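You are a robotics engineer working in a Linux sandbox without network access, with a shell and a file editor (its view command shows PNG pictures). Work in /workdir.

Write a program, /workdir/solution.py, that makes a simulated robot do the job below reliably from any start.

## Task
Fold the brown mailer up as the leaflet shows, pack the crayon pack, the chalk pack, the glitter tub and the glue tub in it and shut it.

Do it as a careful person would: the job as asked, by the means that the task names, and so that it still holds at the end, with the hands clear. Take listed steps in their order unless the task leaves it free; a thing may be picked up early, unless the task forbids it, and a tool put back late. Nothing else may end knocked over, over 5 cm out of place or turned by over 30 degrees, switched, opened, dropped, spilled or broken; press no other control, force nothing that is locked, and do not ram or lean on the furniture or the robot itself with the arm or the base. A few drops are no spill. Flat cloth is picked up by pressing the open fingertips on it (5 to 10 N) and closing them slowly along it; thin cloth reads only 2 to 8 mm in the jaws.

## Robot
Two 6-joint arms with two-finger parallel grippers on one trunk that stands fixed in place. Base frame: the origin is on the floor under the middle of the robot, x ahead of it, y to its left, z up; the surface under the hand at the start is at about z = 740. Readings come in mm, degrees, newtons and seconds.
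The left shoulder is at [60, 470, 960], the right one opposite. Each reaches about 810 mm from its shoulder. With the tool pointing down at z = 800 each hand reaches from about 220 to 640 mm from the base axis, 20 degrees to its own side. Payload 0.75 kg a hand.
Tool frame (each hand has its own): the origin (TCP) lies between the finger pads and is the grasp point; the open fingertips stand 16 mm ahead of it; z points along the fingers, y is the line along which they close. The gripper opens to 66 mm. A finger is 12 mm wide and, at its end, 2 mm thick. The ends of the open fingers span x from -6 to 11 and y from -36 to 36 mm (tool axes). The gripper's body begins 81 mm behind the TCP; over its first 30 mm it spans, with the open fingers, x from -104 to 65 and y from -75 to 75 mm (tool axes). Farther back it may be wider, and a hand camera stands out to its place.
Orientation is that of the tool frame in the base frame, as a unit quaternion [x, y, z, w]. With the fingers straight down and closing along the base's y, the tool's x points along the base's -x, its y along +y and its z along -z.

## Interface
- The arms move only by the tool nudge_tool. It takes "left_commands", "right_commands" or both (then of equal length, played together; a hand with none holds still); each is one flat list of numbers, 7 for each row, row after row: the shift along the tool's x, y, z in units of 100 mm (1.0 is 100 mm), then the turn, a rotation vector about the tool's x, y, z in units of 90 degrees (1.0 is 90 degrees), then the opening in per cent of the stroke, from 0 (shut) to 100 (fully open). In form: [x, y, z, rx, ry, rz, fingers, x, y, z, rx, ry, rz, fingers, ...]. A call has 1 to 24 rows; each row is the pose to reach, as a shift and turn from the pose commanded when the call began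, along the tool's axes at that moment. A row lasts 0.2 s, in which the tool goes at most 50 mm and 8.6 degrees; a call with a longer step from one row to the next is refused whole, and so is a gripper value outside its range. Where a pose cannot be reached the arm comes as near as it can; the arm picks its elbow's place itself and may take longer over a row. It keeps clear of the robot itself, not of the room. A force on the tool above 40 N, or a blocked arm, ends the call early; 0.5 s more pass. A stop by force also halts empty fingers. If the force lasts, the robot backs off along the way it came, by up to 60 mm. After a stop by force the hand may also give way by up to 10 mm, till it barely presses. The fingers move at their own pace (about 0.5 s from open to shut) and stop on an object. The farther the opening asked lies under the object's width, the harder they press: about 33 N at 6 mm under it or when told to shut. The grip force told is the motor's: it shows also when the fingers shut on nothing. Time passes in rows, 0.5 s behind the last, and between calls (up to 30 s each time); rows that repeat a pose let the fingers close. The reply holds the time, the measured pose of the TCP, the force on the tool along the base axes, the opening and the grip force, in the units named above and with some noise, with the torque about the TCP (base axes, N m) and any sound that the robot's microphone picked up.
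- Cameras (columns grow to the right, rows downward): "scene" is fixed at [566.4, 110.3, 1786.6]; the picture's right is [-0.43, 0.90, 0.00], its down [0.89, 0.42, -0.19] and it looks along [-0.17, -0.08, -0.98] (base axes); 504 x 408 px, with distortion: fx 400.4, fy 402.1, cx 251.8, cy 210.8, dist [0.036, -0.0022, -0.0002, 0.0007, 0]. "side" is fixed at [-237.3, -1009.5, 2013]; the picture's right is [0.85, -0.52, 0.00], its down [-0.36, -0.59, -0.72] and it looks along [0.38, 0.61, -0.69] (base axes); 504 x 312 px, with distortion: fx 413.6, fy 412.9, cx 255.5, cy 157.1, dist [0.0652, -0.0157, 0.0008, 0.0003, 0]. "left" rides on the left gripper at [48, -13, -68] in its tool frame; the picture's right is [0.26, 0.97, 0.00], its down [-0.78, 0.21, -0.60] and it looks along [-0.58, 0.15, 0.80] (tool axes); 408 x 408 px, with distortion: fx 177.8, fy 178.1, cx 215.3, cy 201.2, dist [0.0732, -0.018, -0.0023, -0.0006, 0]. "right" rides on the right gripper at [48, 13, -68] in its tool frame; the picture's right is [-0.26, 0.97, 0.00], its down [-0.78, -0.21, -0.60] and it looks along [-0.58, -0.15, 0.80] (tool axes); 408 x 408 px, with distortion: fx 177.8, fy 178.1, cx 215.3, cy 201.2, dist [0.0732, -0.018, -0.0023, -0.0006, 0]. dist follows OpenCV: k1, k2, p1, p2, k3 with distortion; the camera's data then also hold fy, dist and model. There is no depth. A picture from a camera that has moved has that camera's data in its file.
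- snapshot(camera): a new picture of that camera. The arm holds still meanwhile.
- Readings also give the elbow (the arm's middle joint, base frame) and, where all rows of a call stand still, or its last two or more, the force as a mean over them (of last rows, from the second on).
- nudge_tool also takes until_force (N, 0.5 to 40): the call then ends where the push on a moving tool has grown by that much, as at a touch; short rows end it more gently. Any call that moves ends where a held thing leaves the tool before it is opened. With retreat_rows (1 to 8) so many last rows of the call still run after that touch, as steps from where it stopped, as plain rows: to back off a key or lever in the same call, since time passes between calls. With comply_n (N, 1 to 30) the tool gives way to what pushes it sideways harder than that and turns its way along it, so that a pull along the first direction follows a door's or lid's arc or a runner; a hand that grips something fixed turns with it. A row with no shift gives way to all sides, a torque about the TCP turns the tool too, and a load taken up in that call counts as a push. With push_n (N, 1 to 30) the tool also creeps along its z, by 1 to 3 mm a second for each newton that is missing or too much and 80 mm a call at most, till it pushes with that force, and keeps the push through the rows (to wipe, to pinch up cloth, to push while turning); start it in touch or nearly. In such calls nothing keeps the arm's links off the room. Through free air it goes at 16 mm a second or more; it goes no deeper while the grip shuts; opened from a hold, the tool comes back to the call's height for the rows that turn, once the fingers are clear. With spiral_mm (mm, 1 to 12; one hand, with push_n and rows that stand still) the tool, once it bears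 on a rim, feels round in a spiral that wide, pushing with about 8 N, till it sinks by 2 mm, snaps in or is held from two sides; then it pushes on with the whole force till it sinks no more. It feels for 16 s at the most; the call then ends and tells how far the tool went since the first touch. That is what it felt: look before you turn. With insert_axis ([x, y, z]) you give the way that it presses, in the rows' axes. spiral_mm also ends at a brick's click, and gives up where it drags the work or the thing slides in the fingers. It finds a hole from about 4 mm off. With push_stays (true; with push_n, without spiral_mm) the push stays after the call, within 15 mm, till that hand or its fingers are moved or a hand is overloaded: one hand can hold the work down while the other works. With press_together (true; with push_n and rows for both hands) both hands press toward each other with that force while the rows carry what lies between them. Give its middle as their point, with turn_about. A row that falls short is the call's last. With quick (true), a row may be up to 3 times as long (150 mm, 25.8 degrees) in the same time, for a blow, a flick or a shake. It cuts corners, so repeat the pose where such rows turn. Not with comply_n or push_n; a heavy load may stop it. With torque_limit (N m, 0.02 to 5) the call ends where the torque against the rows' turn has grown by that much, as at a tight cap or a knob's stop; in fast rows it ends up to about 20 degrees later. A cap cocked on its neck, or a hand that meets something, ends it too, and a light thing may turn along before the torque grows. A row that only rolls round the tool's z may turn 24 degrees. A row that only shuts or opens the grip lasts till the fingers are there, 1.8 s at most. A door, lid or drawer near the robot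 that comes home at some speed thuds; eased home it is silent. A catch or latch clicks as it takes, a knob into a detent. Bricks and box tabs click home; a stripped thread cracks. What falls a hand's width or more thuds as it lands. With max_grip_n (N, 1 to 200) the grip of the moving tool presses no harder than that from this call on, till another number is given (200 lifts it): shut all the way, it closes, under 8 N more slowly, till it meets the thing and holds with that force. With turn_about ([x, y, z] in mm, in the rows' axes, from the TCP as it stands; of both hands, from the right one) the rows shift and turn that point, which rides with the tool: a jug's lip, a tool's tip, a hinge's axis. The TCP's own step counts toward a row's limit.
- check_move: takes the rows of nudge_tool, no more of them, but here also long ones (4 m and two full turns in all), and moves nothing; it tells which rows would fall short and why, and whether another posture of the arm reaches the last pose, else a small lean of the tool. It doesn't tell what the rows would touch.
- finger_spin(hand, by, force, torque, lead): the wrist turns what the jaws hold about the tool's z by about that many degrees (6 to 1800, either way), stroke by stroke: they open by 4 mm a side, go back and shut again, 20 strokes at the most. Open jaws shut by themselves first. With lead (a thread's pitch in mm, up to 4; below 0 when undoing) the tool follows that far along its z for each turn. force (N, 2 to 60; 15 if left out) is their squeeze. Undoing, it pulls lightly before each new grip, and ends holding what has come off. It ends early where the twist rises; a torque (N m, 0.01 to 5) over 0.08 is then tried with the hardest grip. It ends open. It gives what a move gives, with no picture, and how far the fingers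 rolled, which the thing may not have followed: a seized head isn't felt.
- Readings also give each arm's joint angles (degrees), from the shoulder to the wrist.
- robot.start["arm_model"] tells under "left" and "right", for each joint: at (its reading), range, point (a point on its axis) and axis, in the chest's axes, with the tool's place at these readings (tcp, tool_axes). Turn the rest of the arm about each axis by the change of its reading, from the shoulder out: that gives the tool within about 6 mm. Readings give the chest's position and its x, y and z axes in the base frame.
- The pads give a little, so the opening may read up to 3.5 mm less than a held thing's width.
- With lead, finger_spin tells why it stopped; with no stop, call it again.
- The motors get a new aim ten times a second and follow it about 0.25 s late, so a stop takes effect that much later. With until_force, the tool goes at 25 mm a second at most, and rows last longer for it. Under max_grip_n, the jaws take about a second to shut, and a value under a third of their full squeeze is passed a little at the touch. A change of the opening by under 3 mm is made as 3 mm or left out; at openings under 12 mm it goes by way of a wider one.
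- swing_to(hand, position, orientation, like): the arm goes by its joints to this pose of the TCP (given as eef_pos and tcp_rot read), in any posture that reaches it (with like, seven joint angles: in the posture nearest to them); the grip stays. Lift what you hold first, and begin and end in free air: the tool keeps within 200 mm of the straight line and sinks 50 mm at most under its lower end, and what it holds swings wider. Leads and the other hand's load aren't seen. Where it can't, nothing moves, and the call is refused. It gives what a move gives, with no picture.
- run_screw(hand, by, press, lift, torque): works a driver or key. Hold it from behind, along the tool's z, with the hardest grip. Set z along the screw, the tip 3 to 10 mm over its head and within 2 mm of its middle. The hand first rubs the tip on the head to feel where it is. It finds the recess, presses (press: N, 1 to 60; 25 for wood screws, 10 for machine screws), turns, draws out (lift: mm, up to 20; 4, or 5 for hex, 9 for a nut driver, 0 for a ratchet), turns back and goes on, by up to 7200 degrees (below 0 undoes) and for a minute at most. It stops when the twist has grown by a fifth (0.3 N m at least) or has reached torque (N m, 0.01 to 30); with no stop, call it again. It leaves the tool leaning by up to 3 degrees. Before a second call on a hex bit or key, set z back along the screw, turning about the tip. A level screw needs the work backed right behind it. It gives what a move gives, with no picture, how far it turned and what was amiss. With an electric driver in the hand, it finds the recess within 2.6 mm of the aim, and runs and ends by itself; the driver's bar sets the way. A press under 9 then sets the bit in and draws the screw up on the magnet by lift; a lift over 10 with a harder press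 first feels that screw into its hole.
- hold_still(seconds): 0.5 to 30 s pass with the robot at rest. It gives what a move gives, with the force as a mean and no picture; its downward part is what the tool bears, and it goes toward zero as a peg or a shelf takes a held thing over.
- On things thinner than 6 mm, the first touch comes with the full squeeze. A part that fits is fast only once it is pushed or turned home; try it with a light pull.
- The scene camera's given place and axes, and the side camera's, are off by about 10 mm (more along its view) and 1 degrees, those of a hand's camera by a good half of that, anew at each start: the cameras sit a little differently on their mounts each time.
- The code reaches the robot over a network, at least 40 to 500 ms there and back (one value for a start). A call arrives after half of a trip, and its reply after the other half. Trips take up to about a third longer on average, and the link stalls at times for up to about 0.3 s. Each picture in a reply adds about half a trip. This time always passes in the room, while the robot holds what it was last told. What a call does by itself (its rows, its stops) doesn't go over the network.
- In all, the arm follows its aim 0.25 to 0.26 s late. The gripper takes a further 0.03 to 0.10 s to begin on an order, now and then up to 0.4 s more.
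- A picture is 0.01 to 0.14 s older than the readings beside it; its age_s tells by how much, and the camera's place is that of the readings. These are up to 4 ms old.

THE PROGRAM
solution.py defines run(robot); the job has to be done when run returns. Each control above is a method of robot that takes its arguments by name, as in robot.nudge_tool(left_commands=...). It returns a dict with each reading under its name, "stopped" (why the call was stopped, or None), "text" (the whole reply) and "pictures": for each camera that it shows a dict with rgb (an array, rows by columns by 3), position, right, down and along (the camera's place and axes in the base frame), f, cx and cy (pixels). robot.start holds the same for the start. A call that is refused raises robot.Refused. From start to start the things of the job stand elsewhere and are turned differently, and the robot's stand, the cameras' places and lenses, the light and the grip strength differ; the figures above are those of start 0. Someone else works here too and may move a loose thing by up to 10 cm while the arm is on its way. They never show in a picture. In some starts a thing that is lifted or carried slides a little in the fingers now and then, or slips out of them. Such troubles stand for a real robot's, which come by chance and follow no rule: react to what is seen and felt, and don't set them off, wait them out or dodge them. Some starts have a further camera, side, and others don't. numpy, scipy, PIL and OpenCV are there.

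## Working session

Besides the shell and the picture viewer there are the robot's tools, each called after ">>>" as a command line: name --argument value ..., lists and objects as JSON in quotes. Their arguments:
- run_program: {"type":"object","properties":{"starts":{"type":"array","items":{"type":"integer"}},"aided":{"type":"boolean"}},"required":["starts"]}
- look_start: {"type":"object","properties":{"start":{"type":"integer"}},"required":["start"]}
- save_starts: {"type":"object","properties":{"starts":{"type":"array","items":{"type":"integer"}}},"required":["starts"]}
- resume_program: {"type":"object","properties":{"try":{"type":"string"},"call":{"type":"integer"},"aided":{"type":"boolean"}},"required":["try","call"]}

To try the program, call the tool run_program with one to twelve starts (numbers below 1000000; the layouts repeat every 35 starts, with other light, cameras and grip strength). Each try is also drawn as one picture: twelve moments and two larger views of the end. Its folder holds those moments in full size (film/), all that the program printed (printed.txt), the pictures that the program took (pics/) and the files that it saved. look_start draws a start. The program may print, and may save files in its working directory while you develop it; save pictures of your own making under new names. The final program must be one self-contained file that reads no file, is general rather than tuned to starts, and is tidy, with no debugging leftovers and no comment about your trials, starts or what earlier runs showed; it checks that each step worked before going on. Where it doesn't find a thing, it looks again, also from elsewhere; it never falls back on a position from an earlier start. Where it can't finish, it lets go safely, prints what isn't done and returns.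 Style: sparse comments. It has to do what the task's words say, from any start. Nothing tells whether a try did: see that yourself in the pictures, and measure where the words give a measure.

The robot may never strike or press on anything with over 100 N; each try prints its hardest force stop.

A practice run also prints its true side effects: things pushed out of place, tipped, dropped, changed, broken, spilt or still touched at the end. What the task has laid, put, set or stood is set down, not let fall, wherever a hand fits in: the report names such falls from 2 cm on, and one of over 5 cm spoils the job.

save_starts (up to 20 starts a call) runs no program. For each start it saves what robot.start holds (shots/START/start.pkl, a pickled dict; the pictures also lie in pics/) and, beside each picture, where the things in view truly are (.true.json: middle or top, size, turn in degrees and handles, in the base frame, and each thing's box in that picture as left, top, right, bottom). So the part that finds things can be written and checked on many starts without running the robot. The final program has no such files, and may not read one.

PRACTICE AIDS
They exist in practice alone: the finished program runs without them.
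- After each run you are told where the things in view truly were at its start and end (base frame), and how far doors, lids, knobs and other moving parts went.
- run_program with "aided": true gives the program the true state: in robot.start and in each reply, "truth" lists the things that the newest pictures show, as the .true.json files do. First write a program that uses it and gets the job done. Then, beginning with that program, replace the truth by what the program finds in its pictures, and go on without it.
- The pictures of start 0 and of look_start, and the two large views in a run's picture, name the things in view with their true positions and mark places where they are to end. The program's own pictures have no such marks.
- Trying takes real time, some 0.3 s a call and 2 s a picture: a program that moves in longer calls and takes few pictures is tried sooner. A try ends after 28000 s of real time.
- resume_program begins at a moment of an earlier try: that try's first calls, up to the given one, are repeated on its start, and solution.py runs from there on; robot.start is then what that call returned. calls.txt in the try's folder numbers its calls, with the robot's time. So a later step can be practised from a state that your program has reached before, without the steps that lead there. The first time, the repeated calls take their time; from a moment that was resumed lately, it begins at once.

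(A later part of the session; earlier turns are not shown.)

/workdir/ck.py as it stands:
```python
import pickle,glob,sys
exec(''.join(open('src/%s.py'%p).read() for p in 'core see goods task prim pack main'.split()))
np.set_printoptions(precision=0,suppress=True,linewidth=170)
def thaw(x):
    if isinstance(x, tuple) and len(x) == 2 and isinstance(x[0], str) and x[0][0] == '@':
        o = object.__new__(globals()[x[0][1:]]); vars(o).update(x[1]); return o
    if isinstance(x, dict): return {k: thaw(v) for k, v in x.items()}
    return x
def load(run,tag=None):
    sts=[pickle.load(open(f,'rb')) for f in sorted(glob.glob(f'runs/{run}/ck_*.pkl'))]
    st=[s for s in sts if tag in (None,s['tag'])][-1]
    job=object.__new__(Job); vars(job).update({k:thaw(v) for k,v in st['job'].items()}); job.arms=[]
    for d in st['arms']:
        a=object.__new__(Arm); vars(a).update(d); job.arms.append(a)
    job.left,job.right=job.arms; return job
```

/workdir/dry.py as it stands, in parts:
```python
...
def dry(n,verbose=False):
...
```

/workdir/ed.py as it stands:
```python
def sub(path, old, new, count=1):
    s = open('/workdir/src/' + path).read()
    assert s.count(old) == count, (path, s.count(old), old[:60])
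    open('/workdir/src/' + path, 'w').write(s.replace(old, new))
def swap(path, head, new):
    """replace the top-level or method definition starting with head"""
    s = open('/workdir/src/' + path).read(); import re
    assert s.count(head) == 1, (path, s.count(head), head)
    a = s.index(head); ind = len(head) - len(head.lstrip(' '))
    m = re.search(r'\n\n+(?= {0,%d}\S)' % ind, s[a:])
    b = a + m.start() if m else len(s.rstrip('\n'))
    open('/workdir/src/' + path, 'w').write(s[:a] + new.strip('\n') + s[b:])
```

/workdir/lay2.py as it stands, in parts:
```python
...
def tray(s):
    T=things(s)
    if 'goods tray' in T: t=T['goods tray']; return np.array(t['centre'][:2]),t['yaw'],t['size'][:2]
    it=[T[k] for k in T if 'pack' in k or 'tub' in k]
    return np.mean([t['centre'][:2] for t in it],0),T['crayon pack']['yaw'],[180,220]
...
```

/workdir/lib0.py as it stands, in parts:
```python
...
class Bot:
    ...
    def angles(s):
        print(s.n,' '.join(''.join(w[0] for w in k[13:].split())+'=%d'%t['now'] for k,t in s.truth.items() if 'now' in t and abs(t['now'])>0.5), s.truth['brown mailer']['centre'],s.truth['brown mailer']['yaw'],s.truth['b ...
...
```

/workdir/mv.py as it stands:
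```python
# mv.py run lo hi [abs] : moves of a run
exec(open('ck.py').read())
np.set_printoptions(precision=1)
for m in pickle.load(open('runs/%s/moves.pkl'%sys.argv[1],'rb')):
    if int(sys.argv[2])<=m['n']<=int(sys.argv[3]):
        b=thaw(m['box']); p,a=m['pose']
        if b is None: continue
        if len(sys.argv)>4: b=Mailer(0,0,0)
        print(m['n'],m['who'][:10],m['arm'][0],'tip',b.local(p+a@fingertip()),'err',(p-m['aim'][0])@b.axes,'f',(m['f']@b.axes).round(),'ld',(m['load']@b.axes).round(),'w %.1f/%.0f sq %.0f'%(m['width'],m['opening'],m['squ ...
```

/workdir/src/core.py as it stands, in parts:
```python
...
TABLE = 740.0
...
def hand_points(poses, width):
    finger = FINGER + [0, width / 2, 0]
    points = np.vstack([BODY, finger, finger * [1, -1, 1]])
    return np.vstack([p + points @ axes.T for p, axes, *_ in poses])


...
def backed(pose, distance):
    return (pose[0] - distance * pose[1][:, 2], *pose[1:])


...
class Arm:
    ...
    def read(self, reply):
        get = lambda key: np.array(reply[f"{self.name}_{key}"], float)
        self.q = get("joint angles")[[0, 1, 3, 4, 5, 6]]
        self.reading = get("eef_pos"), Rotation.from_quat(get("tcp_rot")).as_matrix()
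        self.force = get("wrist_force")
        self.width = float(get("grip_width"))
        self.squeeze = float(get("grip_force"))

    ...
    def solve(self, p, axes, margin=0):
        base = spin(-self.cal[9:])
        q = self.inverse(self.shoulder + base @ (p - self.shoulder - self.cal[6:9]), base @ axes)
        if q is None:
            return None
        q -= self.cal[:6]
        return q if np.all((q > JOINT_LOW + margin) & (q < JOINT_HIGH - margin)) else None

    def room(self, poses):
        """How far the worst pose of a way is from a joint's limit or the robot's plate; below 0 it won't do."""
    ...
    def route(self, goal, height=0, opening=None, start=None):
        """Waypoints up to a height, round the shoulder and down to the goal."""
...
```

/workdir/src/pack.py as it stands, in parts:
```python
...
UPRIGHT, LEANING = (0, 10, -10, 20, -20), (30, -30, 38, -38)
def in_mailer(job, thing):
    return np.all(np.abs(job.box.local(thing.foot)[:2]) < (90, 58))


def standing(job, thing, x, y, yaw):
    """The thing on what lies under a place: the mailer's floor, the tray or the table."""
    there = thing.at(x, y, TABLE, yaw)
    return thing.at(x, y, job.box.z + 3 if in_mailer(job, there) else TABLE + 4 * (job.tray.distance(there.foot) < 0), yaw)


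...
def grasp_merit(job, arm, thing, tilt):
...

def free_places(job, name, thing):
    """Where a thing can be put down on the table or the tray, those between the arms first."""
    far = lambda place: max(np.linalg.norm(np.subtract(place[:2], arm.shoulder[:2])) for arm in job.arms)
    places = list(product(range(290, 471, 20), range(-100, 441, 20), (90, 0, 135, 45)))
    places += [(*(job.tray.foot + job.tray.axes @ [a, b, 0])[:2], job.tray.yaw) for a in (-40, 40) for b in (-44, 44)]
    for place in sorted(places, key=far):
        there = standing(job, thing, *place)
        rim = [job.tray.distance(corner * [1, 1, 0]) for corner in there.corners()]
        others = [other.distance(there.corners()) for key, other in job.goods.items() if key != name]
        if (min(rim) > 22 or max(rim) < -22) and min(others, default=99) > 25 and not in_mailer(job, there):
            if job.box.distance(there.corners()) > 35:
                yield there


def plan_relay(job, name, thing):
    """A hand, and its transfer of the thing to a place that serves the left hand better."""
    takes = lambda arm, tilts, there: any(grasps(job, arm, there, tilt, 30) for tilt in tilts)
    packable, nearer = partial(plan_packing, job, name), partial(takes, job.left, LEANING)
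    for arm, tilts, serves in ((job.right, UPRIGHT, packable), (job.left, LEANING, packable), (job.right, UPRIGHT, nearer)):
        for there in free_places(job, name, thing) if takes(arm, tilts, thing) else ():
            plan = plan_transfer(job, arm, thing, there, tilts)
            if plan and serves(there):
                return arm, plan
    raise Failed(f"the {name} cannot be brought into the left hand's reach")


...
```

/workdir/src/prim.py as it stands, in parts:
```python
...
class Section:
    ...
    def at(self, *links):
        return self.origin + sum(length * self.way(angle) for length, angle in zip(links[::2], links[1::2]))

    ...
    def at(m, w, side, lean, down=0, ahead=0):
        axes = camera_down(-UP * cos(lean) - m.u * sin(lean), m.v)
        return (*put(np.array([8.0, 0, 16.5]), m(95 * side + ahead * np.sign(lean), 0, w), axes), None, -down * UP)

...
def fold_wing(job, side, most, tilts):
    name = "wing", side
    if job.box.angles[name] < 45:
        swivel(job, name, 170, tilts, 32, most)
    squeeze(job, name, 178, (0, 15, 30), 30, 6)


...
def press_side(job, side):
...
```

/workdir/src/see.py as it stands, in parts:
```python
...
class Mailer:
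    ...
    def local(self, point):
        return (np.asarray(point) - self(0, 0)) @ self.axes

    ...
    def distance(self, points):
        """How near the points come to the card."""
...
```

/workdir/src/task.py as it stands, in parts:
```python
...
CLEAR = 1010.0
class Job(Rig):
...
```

```bash
cd /workdir; cat > tmp/t.py <<'E'
import sys; sys.argv=['x','pack']; __name__='x'
exec(open('dry.py').read())
_pr=plan_relay
def plan_relay(job,name,thing):
    print(name,thing.foot,thing.yaw,'tray',job.tray.foot,job.tray.yaw,'box',job.box(0,0))
    for arm in job.arms:
        for turn in (0,180): print(' ',arm.name,turn,[round(grasp_merit(job,arm,thing.at(*thing.foot,thing.yaw+turn),t)) for t in UPRIGHT+LEANING])
    P=list(free_places(job,name,thing)); print(len(P),[(int(p.x),int(p.y),int(p.yaw)) for p in P[:14]])
    for p in P[:3]: print('   ',p.foot,p.yaw,[[round(grasp_merit(job,job.right,p.at(*p.foot,p.yaw+turn),t)) for t in UPRIGHT+LEANING] for turn in (0,180)])
    return _pr(job,name,thing)
dry(33); dry(14)
E
python3 tmp/t.py
```

```text
crayon pack [412. -12. 744.] 10.0 tray [457. -48. 740.] 7.0 box [390. 200. 740.]
  left 0 [-1, -1, 7, -1, 12, -1, 0, -1, -2]
  left 180 [-1, 9, -1, 12, -1, 5, -1, 0, -1]
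  right 0 [5, 12, -1, 12, -1, 12, -1, 12, -1]
  right 180 [3, -1, 11, -1, 12, -1, 12, -1, 12]
171 [(290, 0, 90), (290, 0, 0), (290, 0, 135), (290, 0, 45), (310, 0, 0), (290, -20, 90), (290, -20, 0), (290, -20, 135), (290, -20, 45), (290, 20, 90), (290, 20, 45), (310, -20, 0), (290, -40, 90), (290, -40, 0)]
    [290.   0. 740.] 90 [[12, 12, 12, 7, 6, -1, -7, -1, -15], [12, -11, 12, -38, 9, -63, 1, -74, -1]]
    [290.   0. 740.] 0 [[12, 12, 11, 12, -1, 12, -1, 12, -1], [12, 9, 12, -1, 12, -1, 12, -1, 12]]
    [290.   0. 740.] 135 [[12, 8, 12, -1, 9, -1, -3, -1, -13], [10, -11, 8, -25, -1, -37, -1, -49, -1]]
chalk pack [491.  -2. 744.] 5.0 tray [457. -48. 740.] 7.0 box [390. 200. 740.]
  left 0 [-1, -1, -1, -1, -1, -1, -2, -1, -2]
  left 180 [-1, -1, -1, -2, -1, -2, -1, -2, -1]
  right 0 [-1, -1, -1, -1, -1, 5, -1, 6, -1]
  right 180 [-1, -1, -1, -1, -1, -1, 4, -1, 6]
184 [(290, 0, 90), (290, 0, 0), (290, 0, 135), (290, 0, 45), (310, 0, 0), (290, -20, 90), (290, -20, 0), (290, -20, 135), (290, -20, 45), (290, 20, 90), (290, 20, 45), (310, -20, 0), (290, -40, 90), (290, -40, 0)]
    [290.   0. 740.] 90 [[12, 12, 12, 7, 6, -1, -7, -1, -15], [12, -11, 12, -38, 9, -63, 1, -74, -1]]
    [290.   0. 740.] 0 [[12, 12, 11, 12, -1, 12, -1, 12, -1], [12, 9, 12, -1, 12, -1, 12, -1, 12]]
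    [290.   0. 740.] 135 [[12, 8, 12, -1, 9, -1, -3, -1, -13], [10, -11, 8, -25, -1, -37, -1, -49, -1]]
33 t 73 calls 29 looks 4 [] ["FAIL packing the chalk pack: the chalk pack cannot be brought into the left hand's reach ['pack', 'plan_relay', 'plan_relay']"] crar(290 0 90 t10) cra t10
crayon pack [460. -45. 744.] -99.0 tray [411. -75. 740.] -102.0 box [390. 200. 740.]
  left 0 [-1, -1, -1, -1, -1, 2, -1, 4, -1]
  left 180 [-1, -1, -1, -1, -1, -1, 0, -1, 4]
  right 0 [3, 9, -1, 12, -1, 12, -1, 12, -1]
  right 180 [1, -1, 8, -1, 12, -1, 12, -1, 12]
138 [(462, -45, -102), (290, 340, 135), (290, 360, 90), (290, 360, 135), (290, 380, 90), (290, 380, 0), (290, 380, 135), (310, 380, 90), (310, 380, 0), (330, 380, 90), (330, 380, 0), (350, 380, 90), (290, 400, 90), (290, 400, 0)]
    [462. -45. 744.] -102.0 [[2, 8, -1, 11, -1, 12, -1, 12, -1], [-1, -1, 7, -1, 11, -1, 12, -1, 12]]
    [290. 340. 740.] 135 [[-1, -1, -1, -1, -1, -1, -1, -1, -1], [-1, -1, -1, -1, -1, -1, -1, -1, -1]]
    [290. 360. 740.] 90 [[-1, -1, -1, -1, -1, -1, -1, -1, -1], [-1, -1, -1, -1, -1, -1, -1, -1, -1]]
chalk pack [ 443. -123.  744.] -104.0 tray [411. -75. 740.] -102.0 box [390. 200. 740.]
  left 0 [-1, -1, -1, -1, -1, -1, -1, -1, -1]
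  left 180 [-1, -1, -1, -1, -1, -1, -1, -1, -1]
  right 0 [12, 12, 12, 12, 9, 12, 0, 12, -1]
  right 180 [12, 12, 12, 7, 12, -1, 12, -1, 12]
154 [(430, -60, 0), (430, -60, 135), (462, -45, -102), (450, -60, 90), (450, -60, 0), (450, -60, 45), (430, -80, 0), (430, -80, 45), (450, -80, 90), (450, -80, 0), (450, -80, 135), (450, -80, 45), (430, -100, 90), (430, -100, 0)]
    [430. -60. 744.] 0 [[12, 12, 4, 12, -1, 12, -1, 12, -1], [11, 1, 12, -1, 12, -1, 12, -1, 12]]
    [430. -60. 744.] 135 [[11, -1, 12, -1, 12, -1, 9, -1, -1], [-1, -1, -1, -1, -1, -1, -1, -1, -1]]
    [462. -45. 744.] -102.0 [[2, 8, -1, 11, -1, 12, -1, 12, -1], [-1, -1, 7, -1, 11, -1, 12, -1, 12]]
chalk pack [430. -60. 744.] 0 tray [411. -75. 740.] -102.0 box [390. 200. 740.]
  left 0 [-1, -1, -1, -1, -1, -1, 6, -1, 8]
  left 180 [-1, -1, -1, -1, -1, -1, -1, -2, -1]
  right 0 [12, 12, 4, 12, -1, 12, -1, 12, -1]
  right 180 [11, 1, 12, -1, 12, -1, 12, -1, 12]
154 [(430, -60, 0), (430, -60, 135), (462, -45, -102), (450, -60, 90), (450, -60, 0), (450, -60, 45), (430, -80, 0), (430, -80, 45), (450, -80, 90), (450, -80, 0), (450, -80, 135), (450, -80, 45), (430, -100, 90), (430, -100, 0)]
    [430. -60. 744.] 0 [[12, 12, 4, 12, -1, 12, -1, 12, -1], [11, 1, 12, -1, 12, -1, 12, -1, 12]]
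    [430. -60. 744.] 135 [[11, -1, 12, -1, 12, -1, 9, -1, -1], [-1, -1, -1, -1, -1, -1, -1, -1, -1]]
    [462. -45. 744.] -102.0 [[2, 8, -1, 11, -1, 12, -1, 12, -1], [-1, -1, 7, -1, 11, -1, 12, -1, 12]]
14 t 246 calls 96 looks 17 [] [] cral(290 400 -180 t-38) cra t10 char(430 -60 0 t0) chal(290 380 0 t-30) cha t10 gli t20 glu t20
```

```bash
cd /workdir; cat > tmp/e.py <<'E'
exec(open('ed.py').read())
swap('pack.py','def free_places(','''def free_places(job, name, thing):
    """Where else a thing can be put down on the table or the tray, those between the arms first."""
    far = lambda place: max(np.linalg.norm(np.subtract(place[:2], arm.shoulder[:2])) for arm in job.arms)
    places = list(product(range(270, 471, 20), range(-100, 441, 20), (90, 0, 135, 45)))
    places += [(*(job.tray.foot + job.tray.axes @ [a, b, 0])[:2], job.tray.yaw) for a in (-40, 40) for b in (-44, 44)]
    for place in sorted(places, key=lambda place: far(place) + 40 * (place[0] < 280)):
        there = standing(job, thing, *place)
        corners = there.corners()
        rim = [job.tray.distance(corner * [1, 1, 0]) for corner in corners]
        others = [other.distance(corners) for key, other in job.goods.items() if key != name]
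        if (min(rim) > 22 or max(rim) < -22) and min(others, default=99) > 25 and corners[:, 0].min() > 243:
            if thing.distance(there.foot) > 0 and not in_mailer(job, there) and job.box.distance(corners) > 32:
                yield there
''')
sub('pack.py','''    for arm, tilts, serves in ((job.right, UPRIGHT, packable), (job.left, LEANING, packable), (job.right, UPRIGHT, nearer)):''',
'''    for arm, tilts, serves in ((job.right, UPRIGHT + LEANING, packable), (job.left, LEANING, packable), (job.right, UPRIGHT, nearer)):''')
E
python3 tmp/e.py; time (echo 14 33 17 26 23 4 12 | xargs -P 2 -n 1 python3 dry.py pack 2>&1 | grep -E " t [0-9]* calls|packing" | cut -c1-230)
```

```text
packing the crayon pack          56s cpu 1.4 box 390 200 -88
packing the chalk pack           59s cpu 1.5 box 390 200 -88
packing the glitter tub          34s cpu 1.3 box 390 200 -88
packing the glue tub             35s cpu 1.5 box 390 200 -88
14 t 222 calls 82 looks 16 [] [] crar(270 60 -180 t-20) cra t10 char(270 60 0 t10) cha t10 gli t20 glu t20
packing the crayon pack          57s cpu 1.4 box 390 200 -88
packing the chalk pack           61s cpu 1.7 box 390 200 -88
packing the glitter tub          58s cpu 2.4 box 390 200 -88
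packing the glue tub             60s cpu 2.6 box 390 200 -88
33 t 271 calls 105 looks 16 [] [] crar(290 0 90 t10) cra t10 char(290 0 0 t38) cha t10 glir(290 0 90 t0) gli t10 glur(290 0 90 t-10) glu t0
packing the crayon pack          56s cpu 1.5 box 390 200 -88
packing the chalk pack           61s cpu 1.7 box 390 200 -88
packing the glitter tub          35s cpu 1.2 box 390 200 -88
packing the glue tub             59s cpu 3.1 box 390 200 -88
17 t 247 calls 94 looks 16 [] [] crar(290 0 0 t10) cra t10 char(290 0 0 t20) cha t10 gli t20 glur(290 0 90 t0) glu t0
packing the crayon pack          54s cpu 1.4 box 390 200 -88
packing the chalk pack           60s cpu 1.7 box 390 200 -88
packing the glitter tub          59s cpu 4.0 box 390 200 -88
packing the glue tub             58s cpu 3.1 box 390 200 -88
26 t 268 calls 103 looks 16 [] [] crar(270 80 0 t10) cra t10 char(330 -40 90 t0) cha t0 glir(290 -40 90 t0) gli t10 glur(290 -40 90 t0) glu t0
packing the crayon pack          55s cpu 1.6 box 390 200 -88
packing the chalk pack           58s cpu 1.7 box 390 200 -88
packing the glitter tub          63s cpu 3.4 box 390 200 -88
packing the glue tub             33s cpu 1.3 box 390 200 -88
23 t 246 calls 93 looks 16 [] [] crar(290 0 135 t0) cra t0 char(290 0 135 t0) cha t0 glir(290 20 -90 t0) gli t20 glu t-20
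packing the crayon pack          54s cpu 1.3 box 390 200 -88
packing the chalk pack           59s cpu 1.4 box 390 200 -88
packing the glitter tub          59s cpu 2.6 box 390 200 -88
packing the glue tub             35s cpu 1.6 box 390 200 -88
4 t 244 calls 93 looks 16 [] [] crar(290 0 90 t0) cra t10 char(290 0 90 t0) cha t10 glir(290 0 -90 t0) gli t10 glu t20
packing the crayon pack          54s cpu 1.3 box 390 200 -88
packing the chalk pack           58s cpu 1.4 box 390 200 -88
packing the glitter tub          59s cpu 2.1 box 390 200 -88
packing the glue tub             60s cpu 2.4 box 390 200 -88
12 t 267 calls 103 looks 16 [] [] crar(290 0 90 t0) cra t10 char(290 0 90 t0) cha t10 glir(290 0 -90 t0) gli t10 glur(290 0 -90 t0) glu t0
real	0m34.047s
user	1m1.583s
sys	0m0.470s
```

```bash
cd /workdir; for s in 3 8 20 5 12 14 1 17 26 33; do echo "== $s"; awk '/CKPT the left wing/{exit} {print}' runs/094_start$s/log.txt | grep -B1 -E "FAILED|ORACLE|STOP" | grep -v "^--" | cut -c1-175; done
```

```text
== 3
232 roll_side (381 214 84) d -2 3 -0.3 z0.4 row=10 rwt=39 lbe=4-4  | 1.00 0.98
  STOP 238 stopped in row 14 (left hand): the held thing left the tool; the commanded pose is now the measured one
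  STOP 241 stopped in row 8 (left hand): the held thing left the tool; the commanded pose is now the measured one
330 roll_side (393 197 -89) d 1 -0 0.4 z2.5 low=38 lwt=39  | 0.99 1.00
  STOP 334 stopped in row 14 (left hand): the held thing left the tool; the commanded pose is now the measured one
== 8
236 prop (381 212 83) d 1 7 0.3 z1.4 fw=92 bw=65 row=28 rfe=87-17 rbe=65+5  | 0.99 1.00
ORACLE {'rfe': '70/87'} 7
248 roll_side (381 213 83) d 0 1 0.0 z-0.3 row=22-5 rwt=39 rfe=68+19 lbe=10-10  | 0.98 1.00
ORACLE {'rfe': '87/68'} 1
250 roll_side (381 213 83) d 1 -0 0.3 z-1.4 rfe=68  | 0.99 1.00
  STOP 255 stopped in row 9 (left hand): the held thing left the tool; the commanded pose is now the measured one
CKPT rolling the right wall | call 264 t 559 real 785
FAILED 264 pressing home the right wall : the left hand finds no free way ['whole', 'press_side', 'begin', 'go']
272 run (388 210 82) d 4 7 0.6 z0.0  | 0.99
ORACLE {'l': '23/6'} 9
307 squeeze (393 208 82) d 1 8 -0.0 z-0.8 rlw=60+14  | 0.98 1.00
ORACLE {'rlw': '75/60'} 8
== 20
215 prop (380 216 83) d 5 3 -0.0 z1.4 fw=92 bw=64 row=29 rfe=87-17 rbe=64+6  | 1.00 1.00
ORACLE {'rfe': '70/87'} 6
227 roll_side (380 216 83) d 5 1 -0.1 z0.4 row=21 rwt=37+4 rfe=67+20 lbe=10-10  | 0.99 0.99
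ORACLE {'rfe': '87/67'} 6
229 roll_side (380 216 83) d 5 5 0.0 z1.4 rfe=67  | 0.99 1.00
  STOP 236 stopped in row 4 (left hand): the held thing left the tool; the commanded pose is now the measured one
  STOP 239 stopped in row 2 (left hand): the held thing left the tool; the commanded pose is now the measured one
== 5
== 12
247 roll_side (384 208 82) d -2 7 0.8 z0.5 row=11 rwt=37+4 rfe=67+3 lbe=3-3  | 0.99 1.00
  STOP 256 stopped in row 5 (left hand): the held thing left the tool; the commanded pose is now the measured one
346 roll_side (395 196 -89) d -1 6 0.5 z1.1 low=34-3 lwt=22+19 liw=21-8  | 0.99 0.99
ORACLE {'lwt': '41/22'} 7
348 roll_side (395 196 -89) d -2 7 0.6 z0.7 lwt=22  | 0.97 0.98
  STOP 355 stopped in row 4 (left hand): the held thing left the tool; the commanded pose is now the measured one
  TXT 387 left hand out of reach, approached as far as the arm can: row 16 (row 16: the arm can't take that pose from this posture; short by 6.0 mm and 2.0 degrees)
FAILED 387 the left wing : the left hand was stopped ['whole', 'fold_wing', 'swivel', 'logged_move', 'move']
== 14
176 bring (389 270 84) d -3 1 -0.2 z0.9 bw=69-5 l=5+20  | 1.00 1.00
ORACLE {'l': '25/5'} 4
234 take_front (388 270 84) d -3 4 0.2 z-1.4 fw=70 bw=63-17 l=6+28 row=37+4 rwt=37+4 rbe=69  | 0.99 0.99
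ORACLE {'bw': '45/63', 'l': '34/7'} 5
261 roll_side (387 245 85) d -2 2 0.5 z1.8 row=13 lbe=4-4  | 0.99 0.99
  STOP 270 stopped in row 4 (left hand): the held thing left the tool; the commanded pose is now the measured one
CKPT the right wing | call 324 t 702 real 1015
  STOP 327 stopped in row 2 (left hand): the force on the tool passed its limit at 40 N (the readings are from after the 
FAILED 328 leaning the lid back : the left hand was stopped ['whole', 'bring', 'take_front', 'begin', 'go', 'logged_move', 'move']
== 1
123 prise (321 245 -87) d 4 -2 -0.5 z-1.6  | 1.00 1.00
  STOP 131 stopped in row 8 (left hand): the force on the tool passed its limit at 40 N (the readings are from after the 
FAILED 132 the back wall : the left hand was stopped ['fold_back', 'prise', 'logged_move', 'move']
== 17
40 carry (316 326 -83) d -1 -7 -0.7 z-0.3  | 1.00 1.00
  STOP 48 stopped in row 11 (left hand): the held thing left the tool; the commanded pose is now the measured one
264 roll_side (385 283 85) d -2 -6 -0.6 z0.4 row=15 rwt=38+3 rfe=68 lbe=4-4  | 0.98 0.98
  STOP 270 stopped in row 14 (left hand): the held thing left the tool; the commanded pose is now the measured one
CKPT pressing home the right wall | call 288 t 639 real 974
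FAILED 288 the right wing : the left hand finds no free way ['whole', 'fold_wing', 'swivel', 'begin', 'go']
296 run (389 283 86) d 2 -5 -1.2 z-0.0  | 0.98
ORACLE {'tf': '10/81'} 7
335 take_front (400 283 87) d -1 -3 -0.2 z-0.4 bw=90-5 l=-1+8 tf=66+18 rlw=94  | 1.00 0.99
ORACLE {'tf': '84/66'} 4
349 saddle (370 189 -78) d -2 -4 -0.6 z0.7 bw=90  | 0.98 1.00
FAILED 349 leaning the lid back : the mailer has moved ['whole', 'saddle', 'bear_on', 'begin']
372 saddle (420 279 -146) d -3 -3 -0.1 z-0.2 tf=65  | 0.92 0.95
FAILED 372 leaning the lid back : the mailer has moved ['whole', 'saddle', 'bear_on', 'begin']
== 26
237 roll_side (382 245 84) d -3 1 -0.9 z0.5 row=13 liw=19+4 lbe=4-4  | 0.99 0.99
  STOP 244 stopped in row 7 (left hand): the held thing left the tool; the commanded pose is now the measured one
== 33
278 roll_side (383 287 85) d -2 0 0.4 z1.2 row=11 rwt=42 lbe=4-4  | 0.98 1.00
  STOP 285 stopped in row 3 (left hand): the held thing left the tool; the commanded pose is now the measured one
  STOP 288 stopped in row 3 (left hand): the held thing left the tool; the commanded pose is now the measured one
CKPT rolling the right wall | call 295 t 620 real 880
FAILED 295 pressing home the right wall : the left hand finds no free way ['whole', 'press_side', 'begin', 'go']
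440 roll_side (387 206 -87) d -0 0 -0.4 z3.5 low=36-5 lwt=36+5  | 0.98 1.00
  STOP 444 stopped in row 14 (left hand): the held thing left the tool; the commanded pose is now the measured one
  STOP 447 stopped in row 4 (left hand): the held thing left the tool; the commanded pose is now the measured one
  STOP 450 stopped in row 2 (left hand): the held thing left the tool; the commanded pose is now the measured one
```

```bash
cd /workdir; sed -n '/^288 \|CKPT pressing home the right/,/CKPT leaning/p' runs/094_start17/log.txt | cut -c1-150; python3 mv.py 094_start17 330 375 | cut -c1-150
```

```text
CKPT pressing home the right wall | call 288 t 639 real 974
FAILED 288 the right wing : the left hand finds no free way ['whole', 'fold_wing', 'swivel', 'begin', 'go']
295 T  (389 283 86) d -9 -3 0.1 z-1.1 fw=88 bw=88 l=-1+13 tf=81-71 rwt=88 riw=91 rbe=90 
296 run (389 283 86) d 2 -5 -1.2 z-0.0  | 0.98
ORACLE {'tf': '10/81'} 7
297 run (389 283 86) d 2 -5 -1.2 z0.0 l=-1-5 tf=81  | 0.99
300 take_front (389 283 86) d 4 -6 -1.5 z0.1  | 0.99 0.98
307 prop (393 284 85) d 2 -6 -0.9 z-0.1 fw=91  | 0.99 0.99
317 swivel (393 284 85) d -1 -6 0.1 z-1.9 lbe=6-6  | 1.00 0.96
325 squeeze (394 284 85) d -0 -6 -0.3 z2.4 rlw=59+3 lbe=4-4  | 0.99 0.98
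CKPT the right wing | call 329 t 736 real 1175
335 take_front (400 283 87) d -1 -3 -0.2 z-0.4 bw=90-5 l=-1+8 tf=66+18 rlw=94  | 1.00 0.99
ORACLE {'tf': '84/66'} 4
337 take_front (400 283 87) d -1 -3 -0.2 z-0.6 tf=66  | 1.00 0.99
345 bring (389 200 -88 t1) d -2 -7 0.0 z3.7 l=-0  | 0.99 1.00
349 saddle (370 189 -78) d -2 -4 -0.6 z0.7 bw=90  | 0.98 1.00
FAILED 349 leaning the lid back : the mailer has moved ['whole', 'saddle', 'bear_on', 'begin']
356 T  (370 189 -78) d -2 -4 -0.6 z0.7 
357 run (370 189 -78) d -2 -4 -0.5 z0.0  | 1.00
360 take_front (370 189 -78) d -1 -5 -0.5 z0.5  | 1.00 1.00
366 bring (387 205 -88 t1) d -7 -2 -0.4 z2.7 tf=63+3  | 1.00 0.99
  TXT 368 heard: thud
372 saddle (420 279 -146) d -3 -3 -0.1 z-0.2 tf=65  | 0.92 0.95
FAILED 372 leaning the lid back : the mailer has moved ['whole', 'saddle', 'bear_on', 'begin']
379 T  (420 279 -146) d -3 -3 -0.1 z-0.2 
380 run (420 279 -146) d -2 -5 -0.1 z-0.0  | 0.99
384 take_front (420 279 -146) d -3 -7 -0.1 z-1.4 bw=90-8  | 1.00 0.95
390 bring (390 207 -90 t1) d -2 -10 0.2 z-1.3 bw=90  | 0.98 0.99
395 saddle (386 188 -89) d -3 -3 -0.5 z0.4  | 0.98 1.00
402 lean_lid (386 188 -89) d -4 -4 -0.6 z0.8  | 1.00 1.00
CKPT leaning the lid back | call 404 t 901 real 1399
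330 lift_off r tip [-206.3   26.4  102.1] err [-4.5 -6.2 -2.2] f [14. -8. -6.] ld [0. 0. 0.] w 65.9/66 sq 0
331 aside r tip [-304.9   -5.3  182.6] err [-2.  -4.9  1. ] f [-16.  10.  -4.] ld [0. 0. 0.] w 65.9/66 sq 0
333 take_front l tip [  1.8 -57.9  89.9] err [ 1.6  3.4 -6.5] f [-1. -2.  4.] ld [0. 0. 0.] w 49.8/50 sq 0
338 take_front l tip [ -0.  -59.6  37.8] err [ 0.   1.8 -1.7] f [0. 2. 5.] ld [0. 0. 0.] w 49.8/50 sq 0
339 take_front l tip [  0.8 -63.   35.3] err [ 0.8 -0.4 -2.2] f [ -7. -12.  -0.] ld [0. 0. 0.] w 2.0/0 sq 32
342 haul l tip [-86.3  66.5  37.1] err [-0.3 -0.7 -0.4] f [-0.  0.  0.] ld [0. 0. 0.] w 1.8/0 sq 32
343 bring l tip [ -0.9 -62.7  96.8] err [-0.9  1.1 -0.6] f [ 0.  0. -8.] ld [0. 0. 0.] w 44.4/44 sq 0
346 aside l tip [-302.1  -10.2  181.6] err [0.3 0.1 1.4] f [ 0. -0.  4.] ld [0. 0. 0.] w 44.4/44 sq 0
347 saddle r tip [ 65.9 -23.7 106.5] err [ 0.9  1.8 -0.6] f [10. -5.  4.] ld [0. 0. 0.] w 65.9/66 sq 0
350 withdraw l tip [-304.1   59.5  252.5] err [-0.4 -0.  -0.8] f [ 0.  2. -6.] ld [0. 0. 0.] w 58.4/58 sq 0
351 travel l tip [-431.   -38.5  255.5] err [-0.2 -0.9  2.2] f [-3.  8.  1.] ld [0. 0. 0.] w 65.9/66 sq 0
352 withdraw r tip [ 94.4 -69.1 133. ] err [-0.1 -0.6 -2.1] f [-10.   7.  -7.] ld [0. 0. 0.] w 65.9/66 sq 0
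354 travel r tip [ 743.  -276.2  256.6] err [-2.9 -1.   3.4] f [6. 6. 0.] ld [0. 0. 0.] w 65.9/66 sq 0
358 take_front l tip [  0.2 -61.4  93.3] err [ 0.3  0.1 -3.1] f [ 1. -0.  5.] ld [0. 0. 0.] w 50.0/50 sq 0
361 take_front l tip [ -0.1 -61.4  40.3] err [-0.1  0.1  0.8] f [1. 1. 5.] ld [0. 0. 0.] w 50.0/50 sq 0
362 take_front l tip [  0.  -62.2  37.8] err [0.  0.5 0.3] f [-7. -4.  4.] ld [0. 0. 0.] w 2.0/0 sq 31
363 haul l tip [-20.3 -40.7  38.1] err [ 1.6 -2.6  0.6] f [4. 1. 9.] ld [0. 0. 0.] w 2.0/0 sq 31
364 bring l tip [ -0.4 -64.6  94.1] err [-0.4 -0.7 -3.4] f [-1.  0. -8.] ld [0. 0. 0.] w 43.7/44 sq 0
368 aside l tip [-302.6   -6.4  180.1] err [-0.5 -0.7 -1.2] f [1. 1. 4.] ld [0. 0. 0.] w 43.7/44 sq 0
370 saddle r tip [ 68.8 -21.1  94.8] err [  3.6   4.3 -10.4] f [10. -6.  6.] ld [0. 0. 0.] w 65.9/66 sq 0
373 withdraw l tip [ -83.8 -218.5  254.4] err [ 0.5 -0.6  0.2] f [-2.  0. -6.] ld [0. 0. 0.] w 57.7/58 sq 0
374 travel l tip [ -37.8 -363.1  256.7] err [-0.1  1.2  2.5] f [-8. -0.  2.] ld [0. 0. 0.] w 65.7/66 sq 0
375 withdraw r tip [191.3  93.7 134.4] err [ 2.1 -1.9 -5.5] f [-11.  -9.  -8.] ld [0. 0. 0.] w 65.9/66 sq 0
```

```bash
cd /workdir; cat > tmp/t.py <<'E'
exec(open('ck.py').read())
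np.set_printoptions(precision=0)
class Stop(Exception): pass
def go(self, arm, pose):
    opening, pose = (*pose, arm.opening)[2], pose[:2]
    start=arm.aim; b=self.box
    print(' start',b.local(start[0]),start[1][:,2]@b.axes*100,arm.solve(*start),'gap %.0f'%b.distance(hand_points([start],arm.opening)),'goal',b.local(pose[0]),arm.solve(*pose),'gap %.0f'%b.distance(hand_points([pose],max(opening,arm.opening))),opening,arm.opening)
    for height, out, into in product((0, TABLE + 110, TABLE + 190, CLEAR), (0, 70), (0, 70)):
        between = [backed(start, out)] + arm.route(backed(pose, into), height, start=backed(start, out))
        way = between + [pose][:into]
        print('  ',height,out,into,'room %.0f'%arm.room(way[1:]),'gap %.0f'%b.distance(hand_points(between, max(opening, arm.opening))),end=';')
    print(); raise Stop
Job.go=go
for run,tag,f in (('094_start8','rolling the right wall',lambda j:press_side(j,1)),('094_start33','rolling the right wall',lambda j:press_side(j,1)),('094_start17','pressing home the right wall',lambda j:fold_wing(j,1,120,(45,)))):
    job=load(run,tag); print(run,job.box(0,0),job.box.yaw,{k:round(a) for k,a in job.box.angles.items() if k in('lid','tuck','back')})
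    try: f(job)
    except Stop: pass
E
python3 tmp/t.py
```

```text
094_start8 [382. 213. 739.] 83.26600739388293 {'back': 88, 'lid': 23, 'tuck': 12}
 start [ 86. -31. 121.] [ 14.   0. -99.] [ 28.  20. 102.  -4.  61.  25.] gap -1 goal [ 93. -30. 121.] [ 24.  18. 106.   5.  56. -74.] gap -1 0 36
   0 0 0 room 48 gap -1;   0 0 70 room 49 gap -1;   0 70 0 room 50 gap -1;   0 70 70 room 50 gap -1;   850.0 0 0 room 48 gap -1;   850.0 0 70 room 49 gap -1;   850.0 70 0 room 50 gap -1;   850.0 70 70 room 50 gap -1;   930.0 0 0 room 50 gap -1;   930.0 0 70 room 50 gap -1;   930.0 70 0 room 50 gap -1;   930.0 70 70 room 50 gap -1;   1010.0 0 0 room 38 gap -1;   1010.0 0 70 room 38 gap -1;   1010.0 70 0 room 37 gap -1;   1010.0 70 70 room 37 gap 2;
094_start33 [381. 287. 741.] 85.4304789324494 {'back': 88, 'lid': 22, 'tuck': 11}
 start [ 86. -31. 121.] [ 14.   0. -99.] [ 20.  15. 110. -11.  57.  19.] gap -1 goal [101. -30. 121.] [ 14.  13. 113.  -1.  54.  97.] gap -0 0 36
   0 0 0 room 48 gap -1;   0 0 70 room 48 gap -1;   0 70 0 room 48 gap -1;   0 70 70 room 48 gap 1;   850.0 0 0 room 48 gap -1;   850.0 0 70 room 48 gap -1;   850.0 70 0 room 48 gap -1;   850.0 70 70 room 48 gap 1;   930.0 0 0 room 48 gap -1;   930.0 0 70 room 48 gap -1;   930.0 70 0 room 48 gap -1;   930.0 70 70 room 48 gap 1;   1010.0 0 0 room 41 gap -1;   1010.0 0 70 room 41 gap -1;   1010.0 70 0 room 40 gap -1;   1010.0 70 70 room 40 gap 1;
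094_start17 [380. 280. 739.] 86.08561765222979 {'back': 90, 'lid': 13, 'tuck': 10}
 start [ 93. -30. 121.] [   0.    0. -100.] [ 15.  13. 113.  -0.  54. -77.] gap 1 goal [181.  40. 158.] [-22.  15. 117.  35.  83.  55.] gap 32 56 0
   0 0 0 room 41 gap -1;   0 0 70 room 29 gap -1;   0 70 0 room 41 gap -1;   0 70 70 room 29 gap -0;   850.0 0 0 room 41 gap -1;   850.0 0 70 room 29 gap -1;   850.0 70 0 room 41 gap -1;   850.0 70 70 room 29 gap -0;   930.0 0 0 room 36 gap -0;   930.0 0 70 room 29 gap -0;   930.0 70 0 room 36 gap -0;   930.0 70 70 room 29 gap -0;   1010.0 0 0 room 24 gap -1;   1010.0 0 70 room 19 gap -1;   1010.0 70 0 room 24 gap 1;   1010.0 70 70 room 19 gap 1;
```

```bash
cd /workdir; python3 mv.py 094_start14 322 329 a | cut -c1-190; echo; python3 mv.py 094_start1 122 133 | cut -c1-150; echo;  python3 mv.py 094_start12 380 388 a| cut -c1-190; sed -n '/CKPT the tuck flap/,/CKPT the left wing/p' runs/094_start12/log.txt | cut -c1-150; echo; sed -n '/^264 /,/^288 /p' runs/094_start17/log.txt | head -8| cut -c1-150;  python3 mv.py 094_start17 274 288 a| cut -c1-190; cat ov.py
```

```text
322 squeeze l tip [340.3 320.8 119.3] err [2.  2.6 1.4] f [4. 6. 0.] ld [0. 0. 0.] w 5.3/0 sq 11 z [  -7. -100.   -0.] y [-99.   7.  10.]
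323 squeeze l tip [342.4 399.  122.7] err [ -1.3 -17.8   4.2] f [ -7. -16.  22.] ld [0. 0. 0.] w 53.1/53 sq 0 z [-13. -99.   2.] y [-98.  14.  12.]
325 lift_off r tip [342.2  52.6 103.8] err [ 2.6  2.3 -3.7] f [ 6. 11. -6.] ld [0. 0. 0.] w 66.0/66 sq 0 z [  5.  68. -73.] y [-94.  28.  19.]
326 aside r tip [366.4 -48.1 184.7] err [0.2 2.3 0.7] f [-10. -13.  -4.] ld [0. 0. 0.] w 66.0/66 sq 0 z [   0.    1. -100.] y [-42.  91.   1.]
328 take_front l tip [344.1 409.2 123.3] err [0. 0. 0.] f [3. 6. 2.] ld [0. 0. 0.] w 50.2/50 sq 0 z [-14. -99.   3.] y [-98.  14.  13.]
329 withdraw l tip [352.7 461.2 125.6] err [ -0.4 -17.5   3.7] f [ -7. -14.  19.] ld [0. 0. 0.] w 64.0/64 sq 0 z [-17. -98.   4.] y [-98.  18.  13.]

124 prise l tip [-200.8   -1.7    4.8] err [ 1.  -1.7 -2.6] f [1. 2. 4.] ld [0. 0. 0.] w 66.0/66 sq 0
125 prise l tip [-201.6    0.1    9. ] err [0.2 0.1 1.6] f [-0. -2. -9.] ld [0. 0. 0.] w 66.0/66 sq 0
126 prise l tip [-202.     0.9    7.8] err [-0.2  0.9  0.4] f [-1. -7.  5.] ld [0. 0. 0.] w 66.0/66 sq 0
127 prise l tip [-202.5    0.7    7.5] err [-0.7  0.7  0.1] f [0. 1. 3.] ld [0. 0. 0.] w 66.0/66 sq 0
128 prise l tip [-201.9    1.6    2.3] err [-0.1  1.5  0.5] f [-4.  4. 19.] ld [  2.  -0. -14.] w 65.3/66 sq 0
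129 prise l tip [-201.9    1.6    2.4] err [-0.2  1.5  0.5] f [-4.  5. 26.] ld [  2.  -0. -22.] w 65.0/66 sq 0
130 prise l tip [-200.3    2.1    2.2] err [1.4 1.9 0.3] f [-3.  0. 30.] ld [  2.  -0. -22.] w 61.7/48 sq 9
132 prise l tip [-194.9    2.4   20.2] err [0. 0. 0.] f [ 2.  4. -1.] ld [0. 0. 0.] w 60.7/48 sq 0
133 withdraw l tip [-160.7    1.8   78.4] err [-0.8 -0.6 -2.4] f [-1. -1. -8.] ld [0. 0. 0.] w 66.0/66 sq 0

382 swivel l tip [484.1 380.7 130.4] err [-1.  -1.3 -0.2] f [16.  4. -6.] ld [0. 0. 0.] w 55.9/56 sq 0 z [-23. -87. -44.] y [ 88.   1. -48.]
385 swivel l tip [476.  326.5 103.4] err [ 1.2  0.5 -0.3] f [10.  1. -3.] ld [0. 0. 0.] w 55.9/56 sq 0 z [-20. -87. -45.] y [ 90.   2. -44.]
386 pinch_card l tip [474.2 326.3 103.9] err [-0.4  0.3  0.1] f [-4. -0.  1.] ld [0. 0. 0.] w 1.9/0 sq 33 z [-21. -87. -45.] y [ 89.   1. -45.]
387 swivel l tip [445.6 303.9 117.6] err [0. 0. 0.] f [ 4. -2. -7.] ld [0. 0. 0.] w 1.9/0 sq 33 z [ 52. -24. -82.] y [ 24.  96. -14.]
388 withdraw l tip [412.2 318.3 182.2] err [ 2.3 -2.5  7. ] f [10. -4. -3.] ld [0. 0. 0.] w 16.0/16 sq 0 z [ 54. -25. -80.] y [ 25.  96. -13.]
CKPT the tuck flap | call 380 t 858 real 1324
384 swivel (394 197 -90) d 0 4 0.7 z-1.5 l=-26  | 1.00 1.00
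  TXT 387 left hand out of reach, approached as far as the arm can: row 16 (row 16: the arm can't take that pose from this posture; short by 6.0 mm an
FAILED 387 the left wing : the left hand was stopped ['whole', 'fold_wing', 'swivel', 'logged_move', 'move']
395 T  (394 196 -89) d 0 5 -0.3 z-1.5 lwt=89 liw=91 lbe=90 llw=34-34 
396 run (394 196 -89) d -0 6 0.2 z0.0 llw=34  | 1.00
401 saddle (394 196 -89) d -1 8 0.0 z-0.2 l=-23 tf=67  | 0.99 1.00
407 swivel (394 196 -89) d 1 5 0.0 z1.1  | 1.00 1.00
416 squeeze (393 197 -89) d -2 6 0.6 z0.4 llw=58  | 1.00 1.00
CKPT the left wing | call 420 t 952 real 1498

264 roll_side (385 283 85) d -2 -6 -0.6 z0.4 row=15 rwt=38+3 rfe=68 lbe=4-4  | 0.98 0.98
  STOP 270 stopped in row 14 (left hand): the held thing left the tool; the commanded pose is now the measured one
  TXT 275 heard: click, click
CKPT rolling the right wall | call 277 t 620 real 920
281 press_side (385 282 85) d -5 -2 1.1 z-1.1 row=90 rwt=79 riw=100 rfe=90  | 0.98 0.98
CKPT pressing home the right wall | call 288 t 639 real 974
FAILED 288 the right wing : the left hand finds no free way ['whole', 'fold_wing', 'swivel', 'begin', 'go']
295 T  (389 283 86) d -9 -3 0.1 z-1.1 fw=88 bw=88 l=-1+13 tf=81-71 rwt=88 riw=91 rbe=90 
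274 roll_side l tip [420.7 374.4  12.5] err [0.9 1.9 1.5] f [ 3. -1.  0.] ld [-0. -1.  0.] w 11.3/12 sq 3 z [  1.  12. -99.] y [ 9. 99. 12.]
275 roll_side l tip [417.2 374.8  22.4] err [-2.5  1.9 -3.6] f [-8.  4.  4.] ld [ 0.  0. -6.] w 9.0/0 sq 29 z [  0.  14. -99.] y [ 8. 99. 14.]
276 roll_side l tip [417.9 362.  103.5] err [-0.8  0.1 -1.7] f [ 1.  0. -7.] ld [0. 0. 0.] w 35.8/36 sq 0 z [  1.  14. -99.] y [ 9. 99. 14.]
279 press_side l tip [424.  372.7 107.7] err [1.4 2.6 2.3] f [2. 0. 7.] ld [0. 0. 0.] w 0.0/0 sq 25 z [   0.   -1. -100.] y [100.  -9.   0.]
282 press_side l tip [416.6 374.6  71.9] err [-0.1  0.1  1. ] f [3. 0. 7.] ld [0. 0. 0.] w 0.0/0 sq 25 z [  -0.   -0. -100.] y [100.  -7.  -0.]
283 press_side l tip [416.1 375.6  70.1] err [-0.5  1.  -0.8] f [-0.  1.  7.] ld [0. 0. 0.] w 0.0/0 sq 25 z [  -0.    0. -100.] y [100.  -6.  -0.]
284 press_side l tip [416.7 375.5  70.1] err [ 0.   0.8 -0.8] f [ 6. -1.  0.] ld [0. 0. 0.] w 0.0/0 sq 25 z [  -0.    1. -100.] y [100.  -6.  -0.]
285 press_side l tip [417.  375.1  69.9] err [ 0.2  0.5 -1. ] f [12. -2. -2.] ld [0. 0. 0.] w 0.0/0 sq 25 z [   0.    0. -100.] y [100.  -7.   0.]
286 press_side l tip [418.9 372.7  67.4] err [ 2.  -1.8  2.5] f [-1.  0. -2.] ld [0. 0. 0.] w 0.0/0 sq 25 z [   1.   -0. -100.] y [100.  -8.   1.]
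287 press_side l tip [415.4 373.4 102.2] err [-1.3 -1.1 -1.7] f [ 1.  1. -6.] ld [0. 0. 0.] w 0.0/0 sq 25 z [  -0.   -0. -100.] y [100.  -8.  -0.]
# ov.py run n1,n2,... [scale]: overlay the logged model + found edge points on logged pictures -> tmp/a.png
import sys,glob
exec(open('/workdir/geo.py').read())
def load(run): return pickle.load(open(glob.glob('/workdir/runs/%03d*/log.pkl'%int(run))[0],'rb'))
def view_of(e):
    v=View(e['picture']); v.pose=e['pose']; return v
def draw(v,box,k=2,edges=True):
    im=cv2.resize(v.rgb,None,fx=k,fy=k,interpolation=cv2.INTER_CUBIC)
    if box is None: return im
    for axes,o,(c,*_) in zip(*box.frames(),SIDES):
        P=np.vstack([np.linspace(a,b,12) for a,b in zip(c,np.roll(c,-1,0))])
        W=o+P@axes[:,:2].T
        px=v.project(W); ok=v.holds(px,0)&((W-v.pose[0])@v.pose[1][:,2]>5)
        for p in px[ok]: cv2.circle(im,tuple(np.round((p+.5)*k-.5).astype(int)),1,(0,80,255),-1)
    if edges:
        o=Outline(v,box,6)
        for p in o.pixels: cv2.circle(im,tuple(np.round((p+.5)*k-.5).astype(int)),2,(255,0,0),-1)
    return im
def sheet(ims,cols=3):
    h=max(i.shape[0] for i in ims); w=max(i.shape[1] for i in ims)
    S=np.zeros((h*((len(ims)+cols-1)//cols),w*min(cols,len(ims)),3),np.uint8)
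    for j,i in enumerate(ims): S[j//cols*h:j//cols*h+i.shape[0],j%cols*w:j%cols*w+i.shape[1]]=i
    cv2.imwrite('/workdir/tmp/a.png',S[...,::-1])
if __name__=='__main__' and len(sys.argv)>1:
    log=load(sys.argv[1])
    if len(sys.argv)==2: print([(e['n'],e['cam'][0]) for e in log]); sys.exit()
    ns=list(map(int,sys.argv[2].split(','))); k=float(sys.argv[3]) if len(sys.argv)>3 else 1.3
    plain=len(sys.argv)>4
    ims=[]
    for e in log:
        if e['n'] in ns:
            im=draw(view_of(e),None if plain else thaw(e['box']),k); cv2.putText(im,str(e['n']),(5,18),0,.6,(255,255,0),2); ims.append(im)
    sheet(ims)
```

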